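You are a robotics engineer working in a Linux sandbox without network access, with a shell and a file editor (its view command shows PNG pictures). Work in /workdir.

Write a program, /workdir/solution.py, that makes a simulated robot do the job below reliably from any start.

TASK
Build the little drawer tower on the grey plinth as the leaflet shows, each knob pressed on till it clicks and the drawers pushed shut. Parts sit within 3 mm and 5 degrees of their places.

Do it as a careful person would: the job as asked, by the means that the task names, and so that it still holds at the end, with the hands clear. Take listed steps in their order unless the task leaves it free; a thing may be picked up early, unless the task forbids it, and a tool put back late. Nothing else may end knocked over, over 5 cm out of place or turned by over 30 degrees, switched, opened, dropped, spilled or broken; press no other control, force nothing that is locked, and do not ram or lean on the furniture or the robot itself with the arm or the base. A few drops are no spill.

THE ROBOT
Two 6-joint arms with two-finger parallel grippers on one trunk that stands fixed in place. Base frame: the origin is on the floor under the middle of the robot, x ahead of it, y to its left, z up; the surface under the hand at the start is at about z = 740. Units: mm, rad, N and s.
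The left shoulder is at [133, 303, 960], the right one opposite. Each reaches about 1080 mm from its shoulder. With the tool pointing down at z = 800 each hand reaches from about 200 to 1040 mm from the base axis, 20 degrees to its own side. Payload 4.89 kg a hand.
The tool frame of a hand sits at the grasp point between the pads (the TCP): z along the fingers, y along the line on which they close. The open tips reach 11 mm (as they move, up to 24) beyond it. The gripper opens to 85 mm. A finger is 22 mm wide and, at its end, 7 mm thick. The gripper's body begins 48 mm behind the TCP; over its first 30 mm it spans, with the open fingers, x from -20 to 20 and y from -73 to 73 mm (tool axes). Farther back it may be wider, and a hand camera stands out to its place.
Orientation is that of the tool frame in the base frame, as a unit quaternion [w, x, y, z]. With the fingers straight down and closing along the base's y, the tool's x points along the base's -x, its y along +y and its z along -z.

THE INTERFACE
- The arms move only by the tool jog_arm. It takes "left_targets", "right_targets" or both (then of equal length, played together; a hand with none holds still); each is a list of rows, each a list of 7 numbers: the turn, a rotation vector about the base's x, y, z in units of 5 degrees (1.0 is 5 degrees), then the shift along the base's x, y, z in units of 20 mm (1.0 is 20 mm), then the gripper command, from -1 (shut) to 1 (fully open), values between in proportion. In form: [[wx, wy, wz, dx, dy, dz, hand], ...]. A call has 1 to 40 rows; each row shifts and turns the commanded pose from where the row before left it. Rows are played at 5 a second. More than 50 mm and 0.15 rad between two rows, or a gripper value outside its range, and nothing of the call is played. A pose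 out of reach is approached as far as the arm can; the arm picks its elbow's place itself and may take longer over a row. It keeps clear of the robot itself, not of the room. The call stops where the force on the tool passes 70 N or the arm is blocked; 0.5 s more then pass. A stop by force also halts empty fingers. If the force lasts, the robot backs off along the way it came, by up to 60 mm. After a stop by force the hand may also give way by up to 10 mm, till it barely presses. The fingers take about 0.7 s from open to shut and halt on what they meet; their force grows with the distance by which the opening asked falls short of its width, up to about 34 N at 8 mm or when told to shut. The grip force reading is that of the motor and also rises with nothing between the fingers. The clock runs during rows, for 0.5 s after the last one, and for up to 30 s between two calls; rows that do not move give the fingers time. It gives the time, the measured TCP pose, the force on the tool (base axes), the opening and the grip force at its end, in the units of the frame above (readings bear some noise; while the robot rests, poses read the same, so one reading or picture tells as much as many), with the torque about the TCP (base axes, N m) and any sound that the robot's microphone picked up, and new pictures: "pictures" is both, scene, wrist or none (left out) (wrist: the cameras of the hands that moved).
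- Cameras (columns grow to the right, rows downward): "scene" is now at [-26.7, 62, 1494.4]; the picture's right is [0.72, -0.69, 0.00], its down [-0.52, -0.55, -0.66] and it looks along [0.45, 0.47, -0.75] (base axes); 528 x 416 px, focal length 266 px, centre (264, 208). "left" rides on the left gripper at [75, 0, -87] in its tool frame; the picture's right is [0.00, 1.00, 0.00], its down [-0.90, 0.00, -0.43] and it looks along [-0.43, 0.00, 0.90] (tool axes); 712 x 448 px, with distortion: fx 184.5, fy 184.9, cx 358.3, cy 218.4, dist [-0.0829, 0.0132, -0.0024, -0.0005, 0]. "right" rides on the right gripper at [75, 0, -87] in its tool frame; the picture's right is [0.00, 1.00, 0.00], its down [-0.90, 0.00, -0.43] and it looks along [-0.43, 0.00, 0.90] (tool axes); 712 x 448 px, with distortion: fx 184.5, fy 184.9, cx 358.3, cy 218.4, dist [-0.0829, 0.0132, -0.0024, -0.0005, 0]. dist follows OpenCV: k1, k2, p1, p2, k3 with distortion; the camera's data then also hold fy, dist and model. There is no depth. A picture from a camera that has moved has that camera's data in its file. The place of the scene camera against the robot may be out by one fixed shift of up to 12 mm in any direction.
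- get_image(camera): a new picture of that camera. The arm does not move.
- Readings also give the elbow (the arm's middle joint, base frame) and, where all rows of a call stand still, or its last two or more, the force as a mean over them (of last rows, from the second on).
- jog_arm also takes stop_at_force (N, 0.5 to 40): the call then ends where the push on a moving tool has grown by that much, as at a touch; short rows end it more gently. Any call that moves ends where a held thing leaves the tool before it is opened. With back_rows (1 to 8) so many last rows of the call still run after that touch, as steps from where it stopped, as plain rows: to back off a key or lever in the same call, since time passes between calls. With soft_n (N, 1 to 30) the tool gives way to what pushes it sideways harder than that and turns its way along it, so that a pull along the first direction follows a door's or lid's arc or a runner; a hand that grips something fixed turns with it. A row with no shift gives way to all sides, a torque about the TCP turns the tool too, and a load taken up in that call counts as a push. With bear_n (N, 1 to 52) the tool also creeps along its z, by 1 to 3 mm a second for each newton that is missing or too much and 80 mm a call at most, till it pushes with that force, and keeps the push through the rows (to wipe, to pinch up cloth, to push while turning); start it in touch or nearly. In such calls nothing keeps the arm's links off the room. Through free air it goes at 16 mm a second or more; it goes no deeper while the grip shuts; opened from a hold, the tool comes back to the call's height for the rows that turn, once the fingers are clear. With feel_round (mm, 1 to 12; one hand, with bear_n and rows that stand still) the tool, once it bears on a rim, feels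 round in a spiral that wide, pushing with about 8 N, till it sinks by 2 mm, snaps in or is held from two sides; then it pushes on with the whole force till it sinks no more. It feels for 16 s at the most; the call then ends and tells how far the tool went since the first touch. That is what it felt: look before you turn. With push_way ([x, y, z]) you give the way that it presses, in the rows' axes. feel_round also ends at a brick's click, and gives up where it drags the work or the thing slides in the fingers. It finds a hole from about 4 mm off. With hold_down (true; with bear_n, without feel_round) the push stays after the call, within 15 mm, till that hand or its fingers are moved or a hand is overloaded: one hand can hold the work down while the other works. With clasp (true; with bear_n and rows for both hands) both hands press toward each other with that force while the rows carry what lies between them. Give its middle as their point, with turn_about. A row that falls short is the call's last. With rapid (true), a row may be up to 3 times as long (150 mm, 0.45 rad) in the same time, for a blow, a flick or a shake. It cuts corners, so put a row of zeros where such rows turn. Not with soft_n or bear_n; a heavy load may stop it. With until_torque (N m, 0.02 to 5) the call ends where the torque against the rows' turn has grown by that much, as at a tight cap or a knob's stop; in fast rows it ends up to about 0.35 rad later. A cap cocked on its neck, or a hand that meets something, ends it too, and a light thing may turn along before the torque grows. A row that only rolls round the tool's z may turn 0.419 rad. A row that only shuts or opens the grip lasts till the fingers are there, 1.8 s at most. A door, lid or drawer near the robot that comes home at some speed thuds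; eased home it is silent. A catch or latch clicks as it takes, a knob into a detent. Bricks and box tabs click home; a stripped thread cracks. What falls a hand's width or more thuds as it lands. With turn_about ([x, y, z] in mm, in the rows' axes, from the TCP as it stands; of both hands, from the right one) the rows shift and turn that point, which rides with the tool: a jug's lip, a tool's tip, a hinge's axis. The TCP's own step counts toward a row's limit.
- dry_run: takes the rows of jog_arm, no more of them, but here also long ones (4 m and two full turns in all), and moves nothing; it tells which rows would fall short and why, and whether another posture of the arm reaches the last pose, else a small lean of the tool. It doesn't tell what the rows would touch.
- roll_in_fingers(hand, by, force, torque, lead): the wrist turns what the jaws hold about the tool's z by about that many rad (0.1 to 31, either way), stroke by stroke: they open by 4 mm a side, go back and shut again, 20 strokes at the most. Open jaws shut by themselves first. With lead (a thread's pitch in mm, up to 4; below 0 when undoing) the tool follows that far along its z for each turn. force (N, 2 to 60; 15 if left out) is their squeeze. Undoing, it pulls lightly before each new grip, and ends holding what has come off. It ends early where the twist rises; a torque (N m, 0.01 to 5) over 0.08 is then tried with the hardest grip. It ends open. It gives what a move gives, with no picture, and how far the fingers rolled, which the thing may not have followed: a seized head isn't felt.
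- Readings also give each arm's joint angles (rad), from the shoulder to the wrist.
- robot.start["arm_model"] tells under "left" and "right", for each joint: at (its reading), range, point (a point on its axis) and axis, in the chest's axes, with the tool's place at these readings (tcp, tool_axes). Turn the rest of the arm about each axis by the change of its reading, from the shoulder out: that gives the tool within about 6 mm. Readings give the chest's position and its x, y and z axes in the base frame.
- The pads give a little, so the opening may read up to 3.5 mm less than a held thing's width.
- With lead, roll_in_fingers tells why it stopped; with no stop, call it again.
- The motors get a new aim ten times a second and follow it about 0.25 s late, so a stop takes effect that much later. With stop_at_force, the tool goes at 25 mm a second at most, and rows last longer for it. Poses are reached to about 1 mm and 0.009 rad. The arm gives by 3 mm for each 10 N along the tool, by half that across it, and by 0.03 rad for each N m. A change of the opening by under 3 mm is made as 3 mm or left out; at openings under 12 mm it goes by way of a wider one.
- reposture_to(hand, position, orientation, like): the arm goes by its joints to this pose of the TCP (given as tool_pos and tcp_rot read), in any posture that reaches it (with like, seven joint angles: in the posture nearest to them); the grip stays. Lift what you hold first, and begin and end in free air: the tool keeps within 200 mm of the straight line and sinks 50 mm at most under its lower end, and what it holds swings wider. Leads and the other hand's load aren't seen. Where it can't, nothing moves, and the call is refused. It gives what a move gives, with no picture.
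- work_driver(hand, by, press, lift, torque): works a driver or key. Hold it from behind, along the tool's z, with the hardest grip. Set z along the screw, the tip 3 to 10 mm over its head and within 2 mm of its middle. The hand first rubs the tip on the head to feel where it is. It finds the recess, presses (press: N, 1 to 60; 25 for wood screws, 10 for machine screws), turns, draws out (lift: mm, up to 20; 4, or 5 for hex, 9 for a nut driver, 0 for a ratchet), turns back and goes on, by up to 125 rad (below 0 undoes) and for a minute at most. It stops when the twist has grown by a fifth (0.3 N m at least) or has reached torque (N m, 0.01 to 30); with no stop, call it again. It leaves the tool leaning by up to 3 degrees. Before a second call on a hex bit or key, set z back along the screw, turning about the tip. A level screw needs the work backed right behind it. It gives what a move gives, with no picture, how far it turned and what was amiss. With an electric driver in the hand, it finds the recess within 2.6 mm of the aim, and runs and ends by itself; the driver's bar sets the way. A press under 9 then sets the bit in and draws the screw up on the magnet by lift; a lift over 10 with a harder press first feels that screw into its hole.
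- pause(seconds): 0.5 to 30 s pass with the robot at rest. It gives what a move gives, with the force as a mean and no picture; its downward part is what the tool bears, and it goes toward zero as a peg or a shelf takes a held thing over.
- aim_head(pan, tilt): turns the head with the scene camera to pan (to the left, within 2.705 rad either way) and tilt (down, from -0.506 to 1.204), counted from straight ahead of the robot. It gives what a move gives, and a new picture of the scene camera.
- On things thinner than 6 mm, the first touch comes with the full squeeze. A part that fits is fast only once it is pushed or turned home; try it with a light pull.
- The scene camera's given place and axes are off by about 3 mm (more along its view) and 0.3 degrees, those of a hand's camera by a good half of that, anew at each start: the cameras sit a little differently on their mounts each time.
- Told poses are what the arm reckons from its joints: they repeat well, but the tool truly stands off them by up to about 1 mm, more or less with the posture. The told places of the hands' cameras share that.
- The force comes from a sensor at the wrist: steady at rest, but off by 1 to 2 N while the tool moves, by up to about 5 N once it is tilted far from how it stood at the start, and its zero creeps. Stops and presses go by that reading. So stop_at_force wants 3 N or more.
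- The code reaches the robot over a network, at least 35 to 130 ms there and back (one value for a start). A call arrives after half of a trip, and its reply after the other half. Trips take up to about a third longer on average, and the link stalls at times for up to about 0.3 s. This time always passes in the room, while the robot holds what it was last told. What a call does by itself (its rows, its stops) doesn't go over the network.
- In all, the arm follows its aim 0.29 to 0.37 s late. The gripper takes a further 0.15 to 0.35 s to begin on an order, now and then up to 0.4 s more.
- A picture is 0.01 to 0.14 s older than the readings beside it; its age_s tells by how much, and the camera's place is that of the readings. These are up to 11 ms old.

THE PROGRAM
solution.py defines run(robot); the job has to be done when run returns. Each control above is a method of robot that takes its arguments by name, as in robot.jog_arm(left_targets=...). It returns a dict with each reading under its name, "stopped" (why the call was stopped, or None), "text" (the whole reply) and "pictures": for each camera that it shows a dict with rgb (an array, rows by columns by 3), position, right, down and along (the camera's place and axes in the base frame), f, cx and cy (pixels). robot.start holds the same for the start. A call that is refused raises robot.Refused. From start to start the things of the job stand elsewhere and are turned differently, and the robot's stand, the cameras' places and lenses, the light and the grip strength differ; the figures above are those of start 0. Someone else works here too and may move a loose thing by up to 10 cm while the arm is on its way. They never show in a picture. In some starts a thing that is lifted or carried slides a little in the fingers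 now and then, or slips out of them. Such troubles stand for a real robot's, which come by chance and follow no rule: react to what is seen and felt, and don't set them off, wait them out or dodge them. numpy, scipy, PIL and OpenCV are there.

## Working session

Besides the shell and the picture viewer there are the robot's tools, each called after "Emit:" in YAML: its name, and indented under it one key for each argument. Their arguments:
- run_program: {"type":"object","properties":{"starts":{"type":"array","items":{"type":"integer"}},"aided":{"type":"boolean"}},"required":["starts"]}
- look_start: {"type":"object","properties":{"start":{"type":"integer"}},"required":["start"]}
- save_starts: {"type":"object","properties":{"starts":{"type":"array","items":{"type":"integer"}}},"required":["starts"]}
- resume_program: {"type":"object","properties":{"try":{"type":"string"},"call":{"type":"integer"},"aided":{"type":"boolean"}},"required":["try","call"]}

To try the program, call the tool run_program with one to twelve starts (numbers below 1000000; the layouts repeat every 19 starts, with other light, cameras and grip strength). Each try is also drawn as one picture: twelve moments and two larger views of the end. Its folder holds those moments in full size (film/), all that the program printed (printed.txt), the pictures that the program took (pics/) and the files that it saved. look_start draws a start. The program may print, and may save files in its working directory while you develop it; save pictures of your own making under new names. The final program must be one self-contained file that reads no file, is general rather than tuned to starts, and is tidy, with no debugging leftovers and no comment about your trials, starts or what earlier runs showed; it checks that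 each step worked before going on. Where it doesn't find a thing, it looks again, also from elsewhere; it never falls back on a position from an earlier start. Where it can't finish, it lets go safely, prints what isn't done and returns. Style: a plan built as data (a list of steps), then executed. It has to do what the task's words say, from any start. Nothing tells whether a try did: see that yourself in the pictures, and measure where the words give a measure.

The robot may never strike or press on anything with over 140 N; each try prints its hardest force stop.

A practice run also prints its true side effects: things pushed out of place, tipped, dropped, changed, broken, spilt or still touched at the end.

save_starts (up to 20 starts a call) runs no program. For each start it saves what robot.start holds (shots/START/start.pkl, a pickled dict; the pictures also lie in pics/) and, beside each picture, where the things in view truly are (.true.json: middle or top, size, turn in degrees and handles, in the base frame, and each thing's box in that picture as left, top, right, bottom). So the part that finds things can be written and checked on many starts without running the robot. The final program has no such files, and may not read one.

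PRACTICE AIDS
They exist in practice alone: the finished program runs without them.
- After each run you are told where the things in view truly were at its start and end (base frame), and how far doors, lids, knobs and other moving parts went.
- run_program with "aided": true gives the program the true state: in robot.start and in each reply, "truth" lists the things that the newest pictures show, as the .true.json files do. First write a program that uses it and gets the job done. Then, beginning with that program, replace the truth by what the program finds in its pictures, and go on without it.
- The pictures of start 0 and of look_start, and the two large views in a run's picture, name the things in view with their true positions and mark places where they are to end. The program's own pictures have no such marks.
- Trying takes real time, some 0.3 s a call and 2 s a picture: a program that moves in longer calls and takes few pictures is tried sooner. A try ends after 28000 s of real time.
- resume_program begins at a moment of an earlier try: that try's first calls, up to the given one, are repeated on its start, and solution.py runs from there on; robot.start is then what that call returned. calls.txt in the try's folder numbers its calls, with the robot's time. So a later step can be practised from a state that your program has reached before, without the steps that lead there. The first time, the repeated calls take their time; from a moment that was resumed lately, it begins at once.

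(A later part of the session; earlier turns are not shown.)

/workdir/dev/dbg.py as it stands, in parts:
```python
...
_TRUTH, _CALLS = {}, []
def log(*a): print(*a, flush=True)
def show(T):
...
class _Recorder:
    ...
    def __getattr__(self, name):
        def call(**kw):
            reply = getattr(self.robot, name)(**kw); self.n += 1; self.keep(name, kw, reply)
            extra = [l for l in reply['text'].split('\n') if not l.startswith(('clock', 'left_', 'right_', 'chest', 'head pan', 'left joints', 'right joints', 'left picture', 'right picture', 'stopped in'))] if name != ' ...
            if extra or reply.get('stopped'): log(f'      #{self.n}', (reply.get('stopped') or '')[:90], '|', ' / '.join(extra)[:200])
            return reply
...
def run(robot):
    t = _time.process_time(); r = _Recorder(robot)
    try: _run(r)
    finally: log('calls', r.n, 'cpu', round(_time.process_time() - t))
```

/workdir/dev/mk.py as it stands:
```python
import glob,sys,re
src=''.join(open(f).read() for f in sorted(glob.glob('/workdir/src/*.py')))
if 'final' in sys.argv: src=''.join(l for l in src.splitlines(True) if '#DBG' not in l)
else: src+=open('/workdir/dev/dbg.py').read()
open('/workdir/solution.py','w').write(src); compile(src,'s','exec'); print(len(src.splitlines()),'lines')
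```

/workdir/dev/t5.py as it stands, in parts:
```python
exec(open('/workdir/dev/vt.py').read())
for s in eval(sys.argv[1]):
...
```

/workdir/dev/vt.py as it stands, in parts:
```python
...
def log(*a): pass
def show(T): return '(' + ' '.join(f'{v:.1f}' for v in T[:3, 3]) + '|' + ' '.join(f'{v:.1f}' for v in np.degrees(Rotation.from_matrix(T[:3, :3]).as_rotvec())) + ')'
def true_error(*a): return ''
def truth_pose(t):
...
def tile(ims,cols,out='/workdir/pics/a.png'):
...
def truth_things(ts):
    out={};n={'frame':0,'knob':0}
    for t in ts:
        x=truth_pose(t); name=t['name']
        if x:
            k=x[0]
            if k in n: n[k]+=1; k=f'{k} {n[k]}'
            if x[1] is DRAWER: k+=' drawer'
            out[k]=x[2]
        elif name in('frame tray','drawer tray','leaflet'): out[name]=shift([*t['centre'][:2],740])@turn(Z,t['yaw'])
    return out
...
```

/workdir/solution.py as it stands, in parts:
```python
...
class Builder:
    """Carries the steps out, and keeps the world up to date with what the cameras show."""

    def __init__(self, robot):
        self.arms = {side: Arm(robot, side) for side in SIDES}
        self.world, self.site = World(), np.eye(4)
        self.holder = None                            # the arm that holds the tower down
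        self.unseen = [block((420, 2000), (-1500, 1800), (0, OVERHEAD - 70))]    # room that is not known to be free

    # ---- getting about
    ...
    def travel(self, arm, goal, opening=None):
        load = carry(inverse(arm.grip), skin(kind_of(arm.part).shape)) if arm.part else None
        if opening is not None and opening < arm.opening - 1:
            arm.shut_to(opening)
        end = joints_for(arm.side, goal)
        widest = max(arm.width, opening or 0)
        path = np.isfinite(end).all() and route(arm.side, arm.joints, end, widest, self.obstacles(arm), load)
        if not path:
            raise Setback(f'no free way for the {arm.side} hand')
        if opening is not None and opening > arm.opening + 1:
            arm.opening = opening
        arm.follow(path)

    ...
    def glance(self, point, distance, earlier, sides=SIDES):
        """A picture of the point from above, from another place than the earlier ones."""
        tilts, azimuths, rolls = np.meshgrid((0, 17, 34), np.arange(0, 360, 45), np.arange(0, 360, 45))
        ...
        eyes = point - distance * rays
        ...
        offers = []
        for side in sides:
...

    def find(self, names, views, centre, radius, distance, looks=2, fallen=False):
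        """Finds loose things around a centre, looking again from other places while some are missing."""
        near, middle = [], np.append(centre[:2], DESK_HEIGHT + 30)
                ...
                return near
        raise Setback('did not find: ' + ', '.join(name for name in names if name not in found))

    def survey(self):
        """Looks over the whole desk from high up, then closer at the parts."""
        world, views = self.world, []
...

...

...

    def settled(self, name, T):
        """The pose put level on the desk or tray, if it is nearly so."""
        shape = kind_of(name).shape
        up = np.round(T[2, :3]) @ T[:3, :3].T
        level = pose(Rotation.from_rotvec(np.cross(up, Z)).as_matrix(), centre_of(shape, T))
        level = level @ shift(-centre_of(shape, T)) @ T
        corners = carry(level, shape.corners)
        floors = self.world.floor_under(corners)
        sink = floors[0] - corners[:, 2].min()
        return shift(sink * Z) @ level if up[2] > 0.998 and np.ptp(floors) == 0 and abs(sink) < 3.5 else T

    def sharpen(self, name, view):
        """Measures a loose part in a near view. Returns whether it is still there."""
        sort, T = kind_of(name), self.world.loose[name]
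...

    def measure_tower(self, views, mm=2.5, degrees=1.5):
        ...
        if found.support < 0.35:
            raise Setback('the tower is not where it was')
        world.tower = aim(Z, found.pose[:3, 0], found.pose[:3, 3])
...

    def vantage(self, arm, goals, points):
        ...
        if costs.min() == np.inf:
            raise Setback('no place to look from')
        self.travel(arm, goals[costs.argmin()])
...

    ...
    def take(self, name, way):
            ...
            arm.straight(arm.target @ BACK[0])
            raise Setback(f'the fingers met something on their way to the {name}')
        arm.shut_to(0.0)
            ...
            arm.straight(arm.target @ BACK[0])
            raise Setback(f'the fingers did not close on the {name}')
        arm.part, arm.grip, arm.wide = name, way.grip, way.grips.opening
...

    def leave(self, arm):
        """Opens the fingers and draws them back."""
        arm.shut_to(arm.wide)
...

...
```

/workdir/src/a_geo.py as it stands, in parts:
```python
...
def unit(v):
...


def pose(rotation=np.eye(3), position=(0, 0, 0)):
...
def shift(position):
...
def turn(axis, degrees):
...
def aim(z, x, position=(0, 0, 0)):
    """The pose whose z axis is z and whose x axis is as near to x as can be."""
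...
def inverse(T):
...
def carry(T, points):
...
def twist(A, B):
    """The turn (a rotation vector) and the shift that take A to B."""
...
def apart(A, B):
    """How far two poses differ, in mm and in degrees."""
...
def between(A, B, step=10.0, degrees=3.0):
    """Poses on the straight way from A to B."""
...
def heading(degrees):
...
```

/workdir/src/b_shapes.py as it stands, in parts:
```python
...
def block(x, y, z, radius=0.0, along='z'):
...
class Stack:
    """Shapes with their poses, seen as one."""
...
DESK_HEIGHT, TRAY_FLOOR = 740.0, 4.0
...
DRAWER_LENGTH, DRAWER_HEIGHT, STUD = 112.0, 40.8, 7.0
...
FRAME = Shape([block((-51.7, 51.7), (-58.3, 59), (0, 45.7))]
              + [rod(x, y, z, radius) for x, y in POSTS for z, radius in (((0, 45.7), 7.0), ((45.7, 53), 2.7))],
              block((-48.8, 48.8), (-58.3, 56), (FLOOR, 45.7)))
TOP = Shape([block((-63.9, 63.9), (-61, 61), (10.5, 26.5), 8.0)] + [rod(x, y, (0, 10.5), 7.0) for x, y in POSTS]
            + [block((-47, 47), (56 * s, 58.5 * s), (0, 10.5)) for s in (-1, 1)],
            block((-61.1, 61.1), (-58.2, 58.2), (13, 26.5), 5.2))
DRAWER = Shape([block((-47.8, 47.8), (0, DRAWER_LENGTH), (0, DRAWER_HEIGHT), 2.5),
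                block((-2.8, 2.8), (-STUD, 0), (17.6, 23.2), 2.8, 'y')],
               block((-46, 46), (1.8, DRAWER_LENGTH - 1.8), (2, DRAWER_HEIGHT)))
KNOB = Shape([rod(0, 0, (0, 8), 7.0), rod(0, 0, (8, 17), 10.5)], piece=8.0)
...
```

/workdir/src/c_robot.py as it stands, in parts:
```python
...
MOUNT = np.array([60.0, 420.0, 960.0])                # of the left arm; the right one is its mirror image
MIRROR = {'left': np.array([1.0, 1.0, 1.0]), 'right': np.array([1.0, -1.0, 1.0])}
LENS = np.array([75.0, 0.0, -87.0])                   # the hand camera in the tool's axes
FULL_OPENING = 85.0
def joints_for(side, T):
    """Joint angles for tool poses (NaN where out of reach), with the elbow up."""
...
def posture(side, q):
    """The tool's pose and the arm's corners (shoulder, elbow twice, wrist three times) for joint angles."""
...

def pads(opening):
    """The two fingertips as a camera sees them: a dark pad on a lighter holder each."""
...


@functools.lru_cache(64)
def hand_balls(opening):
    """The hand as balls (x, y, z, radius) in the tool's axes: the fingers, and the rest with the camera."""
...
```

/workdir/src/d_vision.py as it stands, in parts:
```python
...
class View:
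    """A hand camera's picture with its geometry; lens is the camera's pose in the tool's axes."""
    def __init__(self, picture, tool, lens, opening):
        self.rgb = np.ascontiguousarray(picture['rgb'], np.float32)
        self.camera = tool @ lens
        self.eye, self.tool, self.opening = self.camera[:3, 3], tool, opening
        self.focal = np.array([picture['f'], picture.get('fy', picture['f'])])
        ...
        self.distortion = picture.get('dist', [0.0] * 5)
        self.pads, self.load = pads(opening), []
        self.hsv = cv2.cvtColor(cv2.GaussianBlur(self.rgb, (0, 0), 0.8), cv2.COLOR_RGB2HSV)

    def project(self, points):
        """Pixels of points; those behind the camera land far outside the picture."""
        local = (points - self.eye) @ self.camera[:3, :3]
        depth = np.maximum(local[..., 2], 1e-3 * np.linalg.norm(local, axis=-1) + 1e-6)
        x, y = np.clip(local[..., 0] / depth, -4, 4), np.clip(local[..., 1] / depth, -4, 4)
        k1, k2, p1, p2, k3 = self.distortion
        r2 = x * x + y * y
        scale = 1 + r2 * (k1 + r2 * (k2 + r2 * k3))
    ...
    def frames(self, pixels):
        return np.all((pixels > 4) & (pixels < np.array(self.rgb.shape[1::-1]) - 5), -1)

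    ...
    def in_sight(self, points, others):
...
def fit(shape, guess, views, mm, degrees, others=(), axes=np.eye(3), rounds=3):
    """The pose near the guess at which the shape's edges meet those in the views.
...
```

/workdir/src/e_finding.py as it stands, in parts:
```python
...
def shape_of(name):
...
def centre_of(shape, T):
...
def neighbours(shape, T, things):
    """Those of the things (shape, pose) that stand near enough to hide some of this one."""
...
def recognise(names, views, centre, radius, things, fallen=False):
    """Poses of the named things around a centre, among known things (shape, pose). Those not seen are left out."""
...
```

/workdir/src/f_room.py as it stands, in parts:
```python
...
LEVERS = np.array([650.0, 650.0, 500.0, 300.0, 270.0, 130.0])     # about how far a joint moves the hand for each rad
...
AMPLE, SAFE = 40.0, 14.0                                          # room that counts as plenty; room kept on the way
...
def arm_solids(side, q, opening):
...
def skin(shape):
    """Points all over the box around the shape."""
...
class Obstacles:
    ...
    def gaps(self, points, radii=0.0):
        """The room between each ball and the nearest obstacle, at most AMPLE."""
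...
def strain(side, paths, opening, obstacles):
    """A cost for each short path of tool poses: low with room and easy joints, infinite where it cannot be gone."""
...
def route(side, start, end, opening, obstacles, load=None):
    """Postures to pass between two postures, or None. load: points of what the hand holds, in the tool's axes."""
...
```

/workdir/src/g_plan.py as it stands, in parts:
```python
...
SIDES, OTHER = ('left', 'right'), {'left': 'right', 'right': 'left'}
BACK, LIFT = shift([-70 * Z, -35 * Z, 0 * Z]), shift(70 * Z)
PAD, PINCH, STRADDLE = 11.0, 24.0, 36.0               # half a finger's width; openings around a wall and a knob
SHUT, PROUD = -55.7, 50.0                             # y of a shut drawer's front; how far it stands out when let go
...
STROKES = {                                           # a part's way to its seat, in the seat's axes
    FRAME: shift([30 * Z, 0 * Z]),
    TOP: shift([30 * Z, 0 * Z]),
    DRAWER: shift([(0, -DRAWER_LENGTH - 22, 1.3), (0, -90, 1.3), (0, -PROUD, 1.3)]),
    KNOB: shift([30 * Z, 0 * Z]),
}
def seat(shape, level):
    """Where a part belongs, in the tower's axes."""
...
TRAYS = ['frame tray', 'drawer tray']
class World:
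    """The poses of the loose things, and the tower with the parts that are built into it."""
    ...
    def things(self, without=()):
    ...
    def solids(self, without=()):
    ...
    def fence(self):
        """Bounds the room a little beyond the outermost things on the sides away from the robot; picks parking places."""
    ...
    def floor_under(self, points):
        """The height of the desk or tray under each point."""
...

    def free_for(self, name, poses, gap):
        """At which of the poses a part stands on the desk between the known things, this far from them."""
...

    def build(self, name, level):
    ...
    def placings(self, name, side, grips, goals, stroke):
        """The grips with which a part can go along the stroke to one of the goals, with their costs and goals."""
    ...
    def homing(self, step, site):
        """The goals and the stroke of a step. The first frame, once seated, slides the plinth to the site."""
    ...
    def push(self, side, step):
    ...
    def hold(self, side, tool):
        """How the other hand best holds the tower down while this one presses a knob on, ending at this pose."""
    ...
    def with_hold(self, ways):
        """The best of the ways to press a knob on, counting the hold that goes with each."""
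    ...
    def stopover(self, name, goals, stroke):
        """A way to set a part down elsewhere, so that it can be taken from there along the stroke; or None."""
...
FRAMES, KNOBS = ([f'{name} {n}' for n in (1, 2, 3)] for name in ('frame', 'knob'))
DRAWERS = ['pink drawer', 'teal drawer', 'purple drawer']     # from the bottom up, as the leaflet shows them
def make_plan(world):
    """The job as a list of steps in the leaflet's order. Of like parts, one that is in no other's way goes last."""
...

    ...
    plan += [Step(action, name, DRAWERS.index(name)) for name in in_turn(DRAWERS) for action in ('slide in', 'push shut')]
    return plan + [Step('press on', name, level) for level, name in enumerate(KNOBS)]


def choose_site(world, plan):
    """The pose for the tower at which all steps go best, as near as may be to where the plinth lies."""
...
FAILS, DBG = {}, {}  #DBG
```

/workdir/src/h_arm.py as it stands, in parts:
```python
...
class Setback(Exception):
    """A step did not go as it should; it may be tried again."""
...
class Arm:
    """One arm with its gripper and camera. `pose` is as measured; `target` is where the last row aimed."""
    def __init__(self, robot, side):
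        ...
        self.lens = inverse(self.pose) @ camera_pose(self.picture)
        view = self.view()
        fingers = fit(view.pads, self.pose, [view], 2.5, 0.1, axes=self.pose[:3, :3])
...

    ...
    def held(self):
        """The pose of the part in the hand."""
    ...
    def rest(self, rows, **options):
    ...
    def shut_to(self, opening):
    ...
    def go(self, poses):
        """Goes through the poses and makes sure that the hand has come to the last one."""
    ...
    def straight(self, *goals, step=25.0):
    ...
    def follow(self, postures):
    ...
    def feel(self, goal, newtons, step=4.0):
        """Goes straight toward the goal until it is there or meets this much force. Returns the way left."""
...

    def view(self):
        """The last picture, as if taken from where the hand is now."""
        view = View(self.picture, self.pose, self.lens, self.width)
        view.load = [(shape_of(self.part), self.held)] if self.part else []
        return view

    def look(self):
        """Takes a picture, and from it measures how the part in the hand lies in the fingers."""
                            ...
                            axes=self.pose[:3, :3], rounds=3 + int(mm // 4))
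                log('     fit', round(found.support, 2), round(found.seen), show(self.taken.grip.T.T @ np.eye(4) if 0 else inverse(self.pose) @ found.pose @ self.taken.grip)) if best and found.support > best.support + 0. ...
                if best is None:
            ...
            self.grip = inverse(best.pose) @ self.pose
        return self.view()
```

```bash
cd /workdir; python - <<'EOF'
def sub(f,a,b,n=1):
    s=open(f).read(); assert a in s,(f,a); open(f,'w').write(s.replace(a,b) if n==0 else s.replace(a,b,n))
sub('src/d_vision.py',"""        self.rgb = np.ascontiguousarray(picture['rgb'], np.float32)
        self.camera = tool @ lens
""","""        self.picture, self.camera = picture, tool @ lens
""")
sub('src/d_vision.py',"""        self.pads, self.load = pads(opening), []
        self.hsv = cv2.cvtColor(cv2.GaussianBlur(self.rgb, (0, 0), 0.8), cv2.COLOR_RGB2HSV)
""","""        self.pads, self.load = pads(opening), []

    @functools.cached_property
    def rgb(self):
        return np.ascontiguousarray(self.picture['rgb'], np.float32)

    @functools.cached_property
    def hsv(self):
        return cv2.cvtColor(cv2.GaussianBlur(self.rgb, (0, 0), 0.8), cv2.COLOR_RGB2HSV)
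""")
sub('src/d_vision.py',"np.array(self.rgb.shape[1::-1]) - 5","np.array(self.picture['rgb'].shape[1::-1]) - 5")
sub('src/c_robot.py',"def pads(opening):","@functools.lru_cache(64)\ndef pads(opening):")
sub('src/h_arm.py','''    def view(self):
        """The last picture, as if taken from where the hand is now."""
        view = View(self.picture, self.pose, self.lens, self.width)
        view.load = [(shape_of(self.part), self.held)] if self.part else []
        return view
''','''    def view(self, tool):
        """The last picture with the geometry that it has when the tool is at this pose."""
        view = View(self.picture, tool, self.lens, self.width)
        view.load = [(shape_of(self.part), tool @ inverse(self.grip))] if self.part else []
        return view
''')
sub('src/h_arm.py','view = self.view()','view = self.view(self.pose)')
sub('src/h_arm.py','return self.view()','return self.view(self.pose)')
sub('src/h_arm.py',"show(self.taken.grip.T.T @ np.eye(4) if 0 else inverse(self.pose) @ found.pose @ self.taken.grip)","show(inverse(self.pose) @ found.pose @ self.taken.grip)")
sub('dev/dbg.py',"def log(*a): print(*a, flush=True)","_LOG = open('log.txt', 'w')\ndef log(*a): print(*a, file=_LOG, flush=True)")
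sub('dev/dbg.py',"if extra or reply.get('stopped'): log(f'      #{self.n}', (reply.get('stopped') or '')[:90], '|', ' / '.join(extra)[:200])","if extra or reply.get('stopped'): log(f'      #{self.n}', (reply.get('stopped') or '').replace('the force on the tool changed by as much as was asked; the commanded pose now lies on the row', 'force')[:150 if 'as was asked' not in (reply.get('stopped') or '') else 40], '|', ' / '.join(extra)[:250])")
sub('dev/dbg.py',"def show(T):","def call_no(): return _CALLS[0].n\ndef show(T):")
sub('dev/dbg.py',"r = _Recorder(robot)","r = _Recorder(robot); _CALLS.append(r)")
sub('dev/vt.py',"def true_error","def call_no(): return 0\ndef true_error")
EOF
cat > src/i_build.py <<'EOF'


# ---------------------------------------------------------------- doing the job

SURVEY = [('left', (450, 600), 10), ('left', (720, 330), 15), ('left', (620, 120), 15),
          ('right', (560, -250), 10), ('right', (680, 20), 15)]   # side, place of the hand, its tilt outward
OVERHEAD = 1100.0                                     # a height for the hand that is above all things
AHEAD = np.array([720.0, 320.0, DESK_HEIGHT])         # the middle of what the arms can reach
TRIES = 8
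NUDGES = np.array([(0, 0), (0, 0), (0, 1), (0, -1), (1, 0), (-1, 0), (0, 0), (0, 0)])     # aims of a search, in turn


def grid(*axes):
    return np.array(list(itertools.product(*axes)), float)


class Builder:
    """Carries the steps out, and keeps the world up to date with what the cameras show."""

    def __init__(self, robot):
        self.arms = {side: Arm(robot, side) for side in SIDES}
        self.world, self.site = World(), np.eye(4)
        self.unseen = [block((420, 2000), (-1500, 1800), (0, OVERHEAD - 70))]    # room that is not known to be free
        self.lost = {}                                # parts to look for, with the places where they were last
        self.busy = SIDES[0]                          # the side whose arm worked last
        self.holder = None                            # the arm that holds the tower down
        self.misses = 0                               # how often the present part has failed to go in

    def persist(self, action, *arguments):
        """Does something, and after a setback clears things up and does it again."""
        self.misses = 0
        for tries_left in reversed(range(TRIES)):
            try:
                self.stop_holding()
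                self.find_lost()
                return action(*arguments)
            except Setback as setback:
                log('SETBACK', call_no(), setback)  #DBG
                if isinstance(setback, Dropped):
                    self.lost[setback.name] = setback.place
                if not tries_left:
                    raise
                print(f'Trying again: {setback}.')

    # ---- getting about

    def obstacles(self, arm, without=()):
        return Obstacles(self.world.solids(without) + self.arms[OTHER[arm.side]].solids() + self.unseen)

    def travel(self, arm, goal, opening=None):
        load = carry(inverse(arm.grip), skin(shape_of(arm.part))) if arm.part else None
        if opening is not None and opening < arm.opening - 1:
            arm.shut_to(opening)
        end = joints_for(arm.side, goal)
        widest = max(arm.width, opening or 0)
        path = np.isfinite(end).all() and route(arm.side, arm.joints, end, widest, self.obstacles(arm), load)
        if not path:
            raise Setback(f'no free way for the {arm.side} hand')
        if opening is not None and opening > arm.opening + 1:
            arm.opening = opening
        arm.follow(path)

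    def park(self, side):
        arm, goal = self.arms[side], posture(side, self.world.parked[side])[0]
        if apart(arm.target, goal)[0] > 5:
            self.travel(arm, goal)

    def use(self, side):
        self.park(OTHER[side])
        self.busy = side
        return self.arms[side]

    # ---- looking

    def glance(self, point, distance, earlier):
        """A picture of the point from above, from another place than the earlier ones."""
        tilts, azimuths, rolls = grid((0, 17, 34), range(0, 360, 45), range(0, 360, 45)).T
        rays = heading(azimuths) * heading(tilts)[:, 1:2] - Z * heading(tilts)[:, :1]
        eyes = point - distance * rays
        tools = aim(rays, heading(rolls), eyes) @ turn(Y, 8) @ shift(-LENS)
        sameness = sum(3 * np.exp(-np.sum((eyes - view.eye) ** 2, 1) / (0.55 * distance) ** 2) for view in earlier)
        offers = []
        for side, arm in self.arms.items():
            parked = arm_solids(OTHER[side], self.world.parked[OTHER[side]], FULL_OPENING)
            obstacles = Obstacles(self.world.solids() + self.unseen + parked)
            costs = strain(side, tools[:, None], arm.width, obstacles) + sameness + tilts / 60
            costs += np.linalg.norm(np.nan_to_num(joints_for(side, tools) - arm.joints) * LEVERS, axis=1) / 900
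            if arm.part:
                load = carry(tools @ inverse(arm.grip), skin(shape_of(arm.part)))
                costs += np.where(obstacles.gaps(load).min(1) < SAFE, np.inf, 2)
            offers.append((costs.min(), arm, tools[costs.argmin()]))
        cost, arm, tool = min(offers, key=first)
        if cost == np.inf:
            return []
        self.travel(self.use(arm.side), tool)
        return [arm.look()]

    def find(self, names, views, centre, radius, distance, looks=2, fallen=False):
        """Finds loose things around a centre, looking again from other places while some are missing."""
        near, middle = [], np.append(centre[:2], DESK_HEIGHT + 30)
        for attempt in range(4):
            for k in range(looks if attempt == 0 else 2):
                aside = heading(137 * (2 * attempt + k)) * radius * 0.2 * attempt
                near += self.glance(middle + aside, distance, near)
            found = recognise(names, views + near, centre, radius * (1 + attempt / 3), self.world.things(names), fallen)
            if len(found) == len(names):
                self.world.loose.update(found)
                return near
        raise Setback('did not find: ' + ', '.join(name for name in names if name not in found))

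    def find_lost(self):
        for name, place in list(self.lost.items()):
            self.find([name], [], place, 170, 300, 3, True)
            log('  refound', name, show(self.world.loose[name]), true_error(name, self.world.loose[name]))  #DBG
            del self.lost[name]

    def survey(self):
        """Looks over the whole desk from high up, then closer at the parts."""
        world, views = self.world, []
        for arm in self.arms.values():
            arm.straight(shift((OVERHEAD - arm.target[2, 3]) * Z) @ arm.target)
            world.parked[arm.side] = joints_for(arm.side, aim(-Z, -X, (450, 480, OVERHEAD) * MIRROR[arm.side]))
        for side, place, tilt in SURVEY:
            out = unit((np.append(place, 0) - MOUNT * MIRROR[side]) * (1, 1, 0))
            self.travel(self.use(side), aim(-Z, -out, (*place, OVERHEAD)) @ turn(Y, -tilt))
            views.append(self.arms[side].look())

        def middle(names):
            return np.mean([centre_of(shape_of(name), world.loose[name]) for name in names], 0)

        views += self.find(DRAWERS, views, AHEAD - 150 * Y, 480, 450, 0)
        views += self.find(['drawer tray'], views, middle(DRAWERS), 160, 450, 0)
        views += self.find(['frame tray'], views, AHEAD + 200 * Y, 480, 450, 0)
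        views += self.find(['plinth'], views, middle(TRAYS), 200, 450, 0)
        views += self.find(['leaflet'], views, middle(['plinth']), 520, 450, 0)
        world.fence()
        self.unseen = [block((230, 2000), (-1500, 1800), (0, DESK_HEIGHT + 135))]
        views += self.find(DRAWERS + KNOBS, views, middle(['drawer tray']), 270, 290, 3)
        views += self.find(['plinth'], views, middle(['plinth']), 60, 240, 1)
        views += self.find(FRAMES + ['top'], views, middle(['frame tray']), 220, 270, 3)
        self.unseen = []
        world.tower = world.settled('plinth', world.loose.pop('plinth'))
        world.built['plinth'] = np.eye(4)

    def sharpen(self, name, view):
        """Measures a loose part in a near view. Returns whether it is still there."""
        world, shape = self.world, shape_of(name)
        others = neighbours(shape, world.loose[name], world.things([name]))
        found = fit(shape, world.loose[name], [view], (3, 3, 1.5), (1.5, 1.5, 2.5), others)
        level = world.settled(name, found.pose)
        if level is not found.pose:
            found = fit(shape, level, [view], (1, 1, 0.4), (0.2, 0.2, 1), others)
        log('   sharpen', name, f'{found.support:.2f}', round(found.seen), 'change', show(inverse(world.loose[name]) @ found.pose), true_error(name, found.pose))  #DBG
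        if found.support > 0.45:
            world.loose[name] = found.pose
        return found.support > 0.45

    def measure_tower(self, view, without=(), mm=2.5, degrees=1.5):
        """Measures where the tower stands, by all its parts but those named."""
        world = self.world
        shape = Stack([(shape_of(name), T) for name, T in world.built.items() if name not in without])
        others = neighbours(shape, world.tower, world.things(set(world.built) - set(without)))
        upright = aim(Z, world.tower[:3, 0], world.tower[:3, 3])
        found = fit(shape, upright, [view], (mm, mm, 0.8), (0.15, 0.15, degrees), others)
        log('   tower', f'{found.support:.2f}', round(found.seen), 'change', show(inverse(world.tower) @ found.pose), found.spread.round(2), true_error('plinth', found.pose))  #DBG
        if found.support < 0.35:
            raise Setback('the tower is not where it was')
        world.tower = found.pose

    def measure_part(self, name, view, mm, degrees):
        """Measures a part of the tower. Returns the fit, with the pose in the tower's axes."""
        world = self.world
        found = fit(shape_of(name), world.tower @ world.built[name], [view], mm, degrees, world.things([name]),
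                    world.tower[:3, :3])
        log('   check', name, f'{found.support:.2f}', round(found.seen), show(inverse(world.tower @ world.built[name]) @ found.pose), found.spread.round(2))  #DBG
        return found._replace(pose=inverse(world.tower) @ found.pose)

    def vantage(self, arm, home, points):
        """Takes a picture from that pose around the home pose from which the points (in the tower's axes) show best."""
        world, obstacles = self.world, self.obstacles(arm)
        points, loose = carry(world.tower, points), world.things(world.built)
        offsets = grid(range(-110, 111, 55), range(-110, 111, 55), (0, 45, 90)) @ world.tower[:3, :3].T
        yaws = np.repeat([0, 20, -20], len(offsets))
        offsets = np.tile(offsets, (3, 1))
        goals = shift(home[:3, 3] + offsets) @ turn(Z, yaws) @ pose(home[:3, :3])
        costs = strain(arm.side, goals[:, None], arm.width, obstacles) / 10
        costs += np.linalg.norm(offsets, axis=1) / 700 + np.abs(yaws) / 250
        if arm.part:
            costs[obstacles.gaps(carry(goals @ inverse(arm.grip), skin(shape_of(arm.part)))).min(1) < 10] = np.inf
        body = [(shape_of(name), world.tower @ T) for name, T in world.built.items()]
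        for k in np.flatnonzero(np.isfinite(costs)):
            view = arm.view(goals[k])
            nearness = np.minimum(150 / np.linalg.norm(points - view.eye, axis=1), 1.1)
            costs[k] -= np.mean(view.in_sight(points, loose + body) * nearness)
        if costs.min() == np.inf:
            raise Setback('no place to look from')
        log('   vantage', round(costs.min(), 2), (offsets[costs.argmin()] @ world.tower[:3, :3]).round(), yaws[costs.argmin()], '#', call_no())  #DBG
        self.travel(arm, goals[costs.argmin()])
        return arm.look()

    def view_of_bay(self, arm, home, level):
        return self.vantage(arm, home, carry(seat(DRAWER, level), grid((-52, -26, 0, 26, 52), (-5,), (-2, 20, 42))))

    # ---- taking and leaving parts

    def take(self, name, way):
        arm, world = self.use(way.side), self.world
        log('  take', name, way.side, round(way.cost, 2), 'grip', show(way.grip), '#', call_no())  #DBG
        self.travel(arm, way.origin @ way.grip @ BACK[0], way.grips.opening)
        before = world.loose[name]
        if not self.sharpen(name, arm.look()):
            self.lost[name] = centre_of(shape_of(name), before)
            raise Setback(f'the {name} is not where it was')
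        origin = world.loose[name] @ inverse(before) @ way.origin
        goal = origin @ way.grip
        arm.straight(goal @ BACK[0], goal @ BACK[1])
        if arm.feel(goal, 4.0, 5.0) > 3:
            arm.straight(arm.target @ BACK[0])
            raise Setback(f'the fingers met something on their way to the {name}')
        arm.shut_to(0.0)
        slide = inverse(goal) @ arm.pose
        log('   width', arm.width, 'at', show(slide))  #DBG
        if not max(way.grips.width - 4, 0.5 * way.grips.width) < arm.width < way.grips.width + 3:
            arm.shut_to(way.grips.opening)
            arm.straight(arm.target @ BACK[0])
            raise Setback(f'the fingers did not close on the {name}')
        pitch = math.degrees(twist(np.eye(4), slide)[0][1])
        arm.part, arm.grip = name, way.grip @ shift(slide[:3, 3] * (1, 0, 1)) @ turn(Y, pitch)
        arm.taken = way._replace(grip=arm.grip)
        del world.loose[name]
        arm.straight(LIFT @ arm.target)
        arm.look()
        return arm

    def leave(self, arm):
        """Opens the fingers and draws them back."""
        arm.part = None
        arm.shut_to(arm.taken.grips.opening)
        arm.straight(arm.target @ BACK[0], step=15.0)

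    def set_down(self, arm, goal):
        name = arm.part
        self.travel(arm, shift(40 * Z) @ goal @ arm.grip)
        arm.look()
        arm.straight(shift(10 * Z) @ goal @ arm.grip)
        arm.feel(shift(-4 * Z) @ goal @ arm.grip, 3.0, 2.0)
        self.world.loose[name] = self.world.settled(name, arm.held)
        self.leave(arm)

    def fetch(self, step):
        """Has a hand hold the step's part so that it can be built in. Returns the arm and the place in the tower."""
        world, name = self.world, step.part
        for _ in range(4):
            goals, stroke = world.homing(step, self.site)
            for arm in self.arms.values():
                if arm.part:
                    grips = arm.taken.grips._replace(poses=arm.grip[None], costs=np.zeros(1))
                    for goal in world.placings(name, arm.side, grips, goals, stroke)[1]:
                        return arm, inverse(world.tower) @ goal
                    raise Setback('cannot put away yet')
            ways = world.ways(name, goals, stroke)
            for way in (world.with_hold(ways) if step.action == 'press on' else ways):
                return self.take(name, way), inverse(world.tower) @ way.goal
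            way = world.stopover(name, goals, stroke)
            if way is None:
                break
            self.set_down(self.take(name, way), way.goal)
        raise Setback(f'no way to bring the {name} to the tower')

    def miss(self, arm, retreat, complaint):
        """Backs off after a part has failed to go in."""
        self.misses += 1
        arm.straight(shift(retreat) @ arm.target, step=10.0)
        raise Setback(complaint)

    # ---- the steps

    def stack(self, step):
        world, name = self.world, step.part
        arm, place = self.fetch(step)
        rim = carry(place, grid((-56, -25, 25, 56), (-52, 0, 52), (4,)))
        self.measure_tower(self.vantage(arm, shift(35 * Z) @ world.tower @ place @ arm.grip, rim))
        goal = world.tower @ place @ shift([*1.3 * NUDGES[self.misses], 0])
        self.travel(arm, shift(26 * Z) @ goal @ arm.grip)
        arm.look()
        for height in (15, 10):
            arm.straight(shift(height * Z) @ goal @ arm.grip)
        log('   hover', show(inverse(goal) @ arm.held))  #DBG
        arm.feel(shift(-4 * Z) @ goal @ arm.grip, 5.0, 2.0)
        log('   seated', show(inverse(goal) @ arm.held), arm.force)  #DBG
        if arm.held[2, 3] - goal[2, 3] > 2.5:
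            self.miss(arm, 25 * Z, f'the {name} did not go onto its pegs')
        world.build(name, step.level)
        if step.level == 0:
            world.tower = world.tower @ place @ inverse(seat(FRAME, 0))
            if sum(apart(world.tower, self.site)) > 6:
                site = aim(Z, self.site[:3, 0], (*self.site[:2, 3], world.tower[2, 3]))
                arm.go(between(world.tower, site, 6, 2)[1:] @ inverse(world.tower) @ arm.target)
                world.tower = site
        self.leave(arm)
        view = arm.look()
        self.measure_tower(view)
        self.measure_part(name, view, (1, 1, 2.5), (2, 2, 1))

    def slide_in(self, step):
        world, name = self.world, step.part
        arm, place = self.fetch(step)
        self.measure_tower(self.view_of_bay(arm, world.tower @ place @ STROKES[DRAWER][0] @ arm.grip, step.level))
        across, up = NUDGES[self.misses] * (1.3, 1.0)
        goal = world.tower @ place @ shift((across, 0, up))
        self.travel(arm, goal @ STROKES[DRAWER][0] @ arm.grip)
        arm.look()
        for distance in (14, 8):
            arm.straight(goal @ shift((0, -DRAWER_LENGTH - distance, 1.3)) @ arm.grip)
        log('   ready', show(inverse(goal) @ arm.held))  #DBG
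        left = arm.feel(goal @ STROKES[DRAWER][-1] @ arm.grip, 4.0)
        log('   in', round(left, 1), show(inverse(goal) @ arm.held), arm.force)  #DBG
        if left > 4:
            self.miss(arm, -(DRAWER_LENGTH - PROUD + 25 - left) * goal[:3, 1], f'the {name} stuck')
        world.built[name] = place @ shift(-PROUD * Y)
        self.leave(arm)
        view = arm.look()
        self.measure_tower(view, [name])
        self.measure_part(name, view, (1, 3, 2), (3, 1, 1))

    def push_shut(self, step):
        world, name = self.world, step.part
        offers = [(*world.push(side, step), side) for side in SIDES]
        cost, tool, side = min(offers, key=lambda offer: offer[0] + (offer[2] != self.busy))
        arm, face = self.use(side), world.tower @ seat(KNOB, step.level)
        self.travel(arm, face @ shift((PROUD + 15) * Z) @ tool, STRADDLE)
        arm.straight(face @ shift((PROUD + 8) * Z) @ tool)
        left = arm.feel(face @ shift(-1.0 * Z) @ tool, 5.0)
        log('   pushed', round(left, 1), arm.force)  #DBG
        world.build(name, step.level)
        arm.straight(face @ shift(45 * Z) @ tool)
        view = self.view_of_bay(arm, arm.target, step.level)
        self.measure_tower(view, [name])
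        self.measure_part(name, view, (0.7, 3, 0.6), 0.4)

    def hold_down(self, holder, tool):
        spot = self.world.tower @ seat(TOP, 3)
        self.travel(holder, spot @ shift(30 * Z) @ tool, 0.0)
        self.holder = holder
        holder.feel(spot @ shift(-5 * Z) @ tool, 5.0)
        holder.rest(5, bear_n=35, hold_down=True, push_way=[0, 0, -1])
        log('   hold', show(inverse(spot @ tool) @ holder.pose), holder.force)  #DBG

    def stop_holding(self):
        holder, self.holder = self.holder, None
        if holder:
            holder.straight(shift(45 * Z) @ holder.target, step=8.0)

    def press_on(self, step):
        world, name, drawer = self.world, step.part, DRAWERS[step.level]
        arm, place = self.fetch(step)
        self.measure_tower(self.view_of_bay(arm, world.tower @ place @ shift(40 * Z) @ arm.grip, step.level))
        self.travel(arm, world.tower @ place @ shift(40 * Z) @ arm.grip)
        self.hold_down(self.arms[OTHER[arm.side]], world.hold(arm.side, world.tower @ place @ arm.grip)[1])
        arm.straight(world.tower @ place @ shift(28 * Z) @ arm.grip)
        view = arm.look()
        self.measure_tower(view, (), 1.0, 0.5)
        found = self.measure_part(drawer, view, (0.7, 0.5, 0.5), 0.3)
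        goal = world.tower @ found.pose @ inverse(world.built[drawer]) @ place
        for distance in (16, 11):
            arm.straight(goal @ shift(distance * Z) @ arm.grip)
        log('   ready', show(inverse(goal) @ arm.held))  #DBG
        arm.feel(goal @ shift(-8 * Z) @ arm.grip, 18.0, 1.5)
        log('   pressed', show(inverse(goal) @ arm.held), arm.force, arm.clicked)  #DBG
        if not arm.clicked:
            self.miss(arm, 30 * goal[:3, 2], f'the {name} did not click')
        world.build(name, step.level)
        arm.straight(goal @ arm.grip)
        self.leave(arm)
        view = arm.look()
        self.stop_holding()
        self.measure_tower(view, [name])
        self.measure_part(name, view, 1.5, 1)


def run(robot):
    builder = Builder(robot)
    builder.survey()
    for name, T in builder.world.loose.items(): log('  ', name, true_error(name, T))  #DBG
    plan = make_plan(builder.world)
    builder.site = choose_site(builder.world, plan)
    log('site', show(inverse(builder.world.tower) @ builder.site), DBG)  #DBG
    try:
        for step in plan:
            log('STEP', *step, '#', call_no())  #DBG
            builder.persist(getattr(builder, step.action.replace(' ', '_')), step)
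        for side in SIDES:
            builder.park(side)
    except Setback as setback:
        print('Not done:', step, setback)
EOF
python - <<'EOF'
def sub(f,a,b,n=1):
    s=open(f).read(); assert a in s,(f,a); open(f,'w').write(s.replace(a,b) if n==0 else s.replace(a,b,n))
sub('/workdir/src/g_plan.py','''    def free_for(self, name, poses, gap):''','''    def settled(self, name, T):
        """The pose put level on the desk or a tray, if it is nearly so."""
        shape = shape_of(name)
        up = np.round(T[2, :3]) @ T[:3, :3].T
        level = pose(Rotation.from_rotvec(np.cross(up, Z)).as_matrix(), centre_of(shape, T))
        level = level @ shift(-centre_of(shape, T)) @ T
        corners = carry(level, shape.corners)
        floors = self.floor_under(corners)
        sink = floors[0] - corners[:, 2].min()
        return shift(sink * Z) @ level if up[2] > 0.998 and np.ptp(floors) == 0 and abs(sink) < 3.5 else T

    def free_for(self, name, poses, gap):''')
EOF
python dev/mk.py
```

```text
1763 lines
```

Emit:
run_program:
  starts: [10,17]
  aided: true

```text
start 10: the program ran to its end; ended at 722 s after 305 calls; force stops 0; side effects: none; picture: runs/019_start10/film.png
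truly, at the start (base frame, mm): grey plinth middle [799.0, 64.0, 748.0], turned -126.0 degrees; tower frame middle [851.0, 265.0, 770.0], turned -135.0 degrees; little pink drawer middle [665.0, -72.0, 803.0], turned -144.0 degrees; tower frame middle [958.0, 372.0, 770.0], turned -135.0 degrees; little teal drawer middle [715.0, -141.0, 803.0], turned -144.0 degrees; tower frame middle [958.0, 157.0, 770.0], turned -135.0 degrees; little purple drawer middle [616.0, -3.0, 803.0], turned -144.0 degrees; tower top middle [1066.0, 265.0, 757.0], turned -135.0 degrees; drawer knob middle [539.0, -76.0, 752.0], turned 36.0 degrees; drawer knob middle [513.0, -213.0, 748.0], turned 33.0 degrees; drawer knob middle [610.0, -144.0, 752.0], turned 118.0 degrees; drawer tray middle [633.0, -95.0, 745.0], turned -144.0 degrees; frame tray middle [958.0, 265.0, 745.0], turned -135.0 degrees
truly, at the end (base frame, mm): grey plinth middle [810.0, 61.0, 748.0], turned -125.0 degrees; tower frame middle [811.0, 61.0, 822.0], turned -125.0 degrees; little pink drawer middle [808.0, 63.0, 773.0], turned -125.0 degrees; tower frame middle [811.0, 60.0, 868.0], turned -125.0 degrees; little teal drawer middle [803.0, 66.0, 819.0], turned -125.0 degrees; tower frame middle [811.0, 61.0, 776.0], turned -125.0 degrees; little purple drawer middle [805.0, 66.0, 865.0], turned -125.0 degrees; tower top middle [811.0, 60.0, 901.0], turned -125.0 degrees; drawer knob middle [753.0, 102.0, 865.0], turned -125.0 degrees; drawer knob middle [756.0, 100.0, 773.0], turned 55.0 degrees; drawer knob middle [752.0, 102.0, 819.0], turned 55.0 degrees
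Trying again: the teal drawer stuck.
Trying again: the purple drawer stuck.
Trying again: the knob 1 did not click.
Trying again: the knob 1 did not click.

start 17: the program ran to its end; ended at 601 s after 271 calls; force stops 0; side effects: tw knob2 is still touched; picture: runs/019_start17/film.png
truly, at the start (base frame, mm): grey plinth middle [790.0, 111.0, 748.0], turned -22.0 degrees; tower frame middle [886.0, 300.0, 770.0], turned -135.0 degrees; little pink drawer middle [669.0, -28.0, 803.0], turned -134.0 degrees; tower frame middle [994.0, 408.0, 770.0], turned -135.0 degrees; little teal drawer middle [730.0, -87.0, 803.0], turned -134.0 degrees; tower frame middle [994.0, 193.0, 770.0], turned -135.0 degrees; little purple drawer middle [608.0, 31.0, 803.0], turned -134.0 degrees; tower top middle [1101.0, 300.0, 757.0], turned -135.0 degrees; drawer knob middle [545.0, -54.0, 752.0], turned 46.0 degrees; drawer knob middle [601.0, -136.0, 752.0], turned -37.0 degrees; drawer knob middle [649.0, -119.0, 752.0], turned 143.0 degrees; drawer tray middle [641.0, -57.0, 745.0], turned -134.0 degrees; leaflet middle [989.0, -258.0, 873.0], turned -128.0 degrees
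truly, at the end (base frame, mm): grey plinth middle [758.0, 141.0, 748.0], turned -60.0 degrees; tower frame middle [758.0, 141.0, 776.0], turned -60.0 degrees; little pink drawer middle [750.0, 136.0, 773.0], turned -59.0 degrees; tower frame middle [759.0, 140.0, 822.0], turned -60.0 degrees; little teal drawer middle [756.0, 138.0, 819.0], turned -60.0 degrees; tower frame middle [758.0, 141.0, 868.0], turned -60.0 degrees; little purple drawer middle [753.0, 139.0, 865.0], turned -60.0 degrees; tower top middle [758.0, 141.0, 901.0], turned 120.0 degrees; drawer knob middle [695.0, 103.0, 773.0], turned -59.0 degrees; drawer knob middle [686.0, 126.0, 819.0], turned -41.0 degrees; drawer tray middle [641.0, -56.0, 745.0], turned -134.0 degrees; frame tray middle [994.0, 300.0, 745.0], turned -135.0 degrees; leaflet middle [989.0, -258.0, 873.0], turned -128.0 degrees
Trying again: the purple drawer stuck.
Trying again: the knob 2 did not click.
Trying again: the knob 2 did not click.
Trying again: the knob 2 did not click.
Trying again: the tower is not where it was.
Trying again: the tower is not where it was.
Trying again: the tower is not where it was.
Trying again: the tower is not where it was.
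Not done: Step(action='press on', part='knob 2', level=1) the tower is not where it was
```

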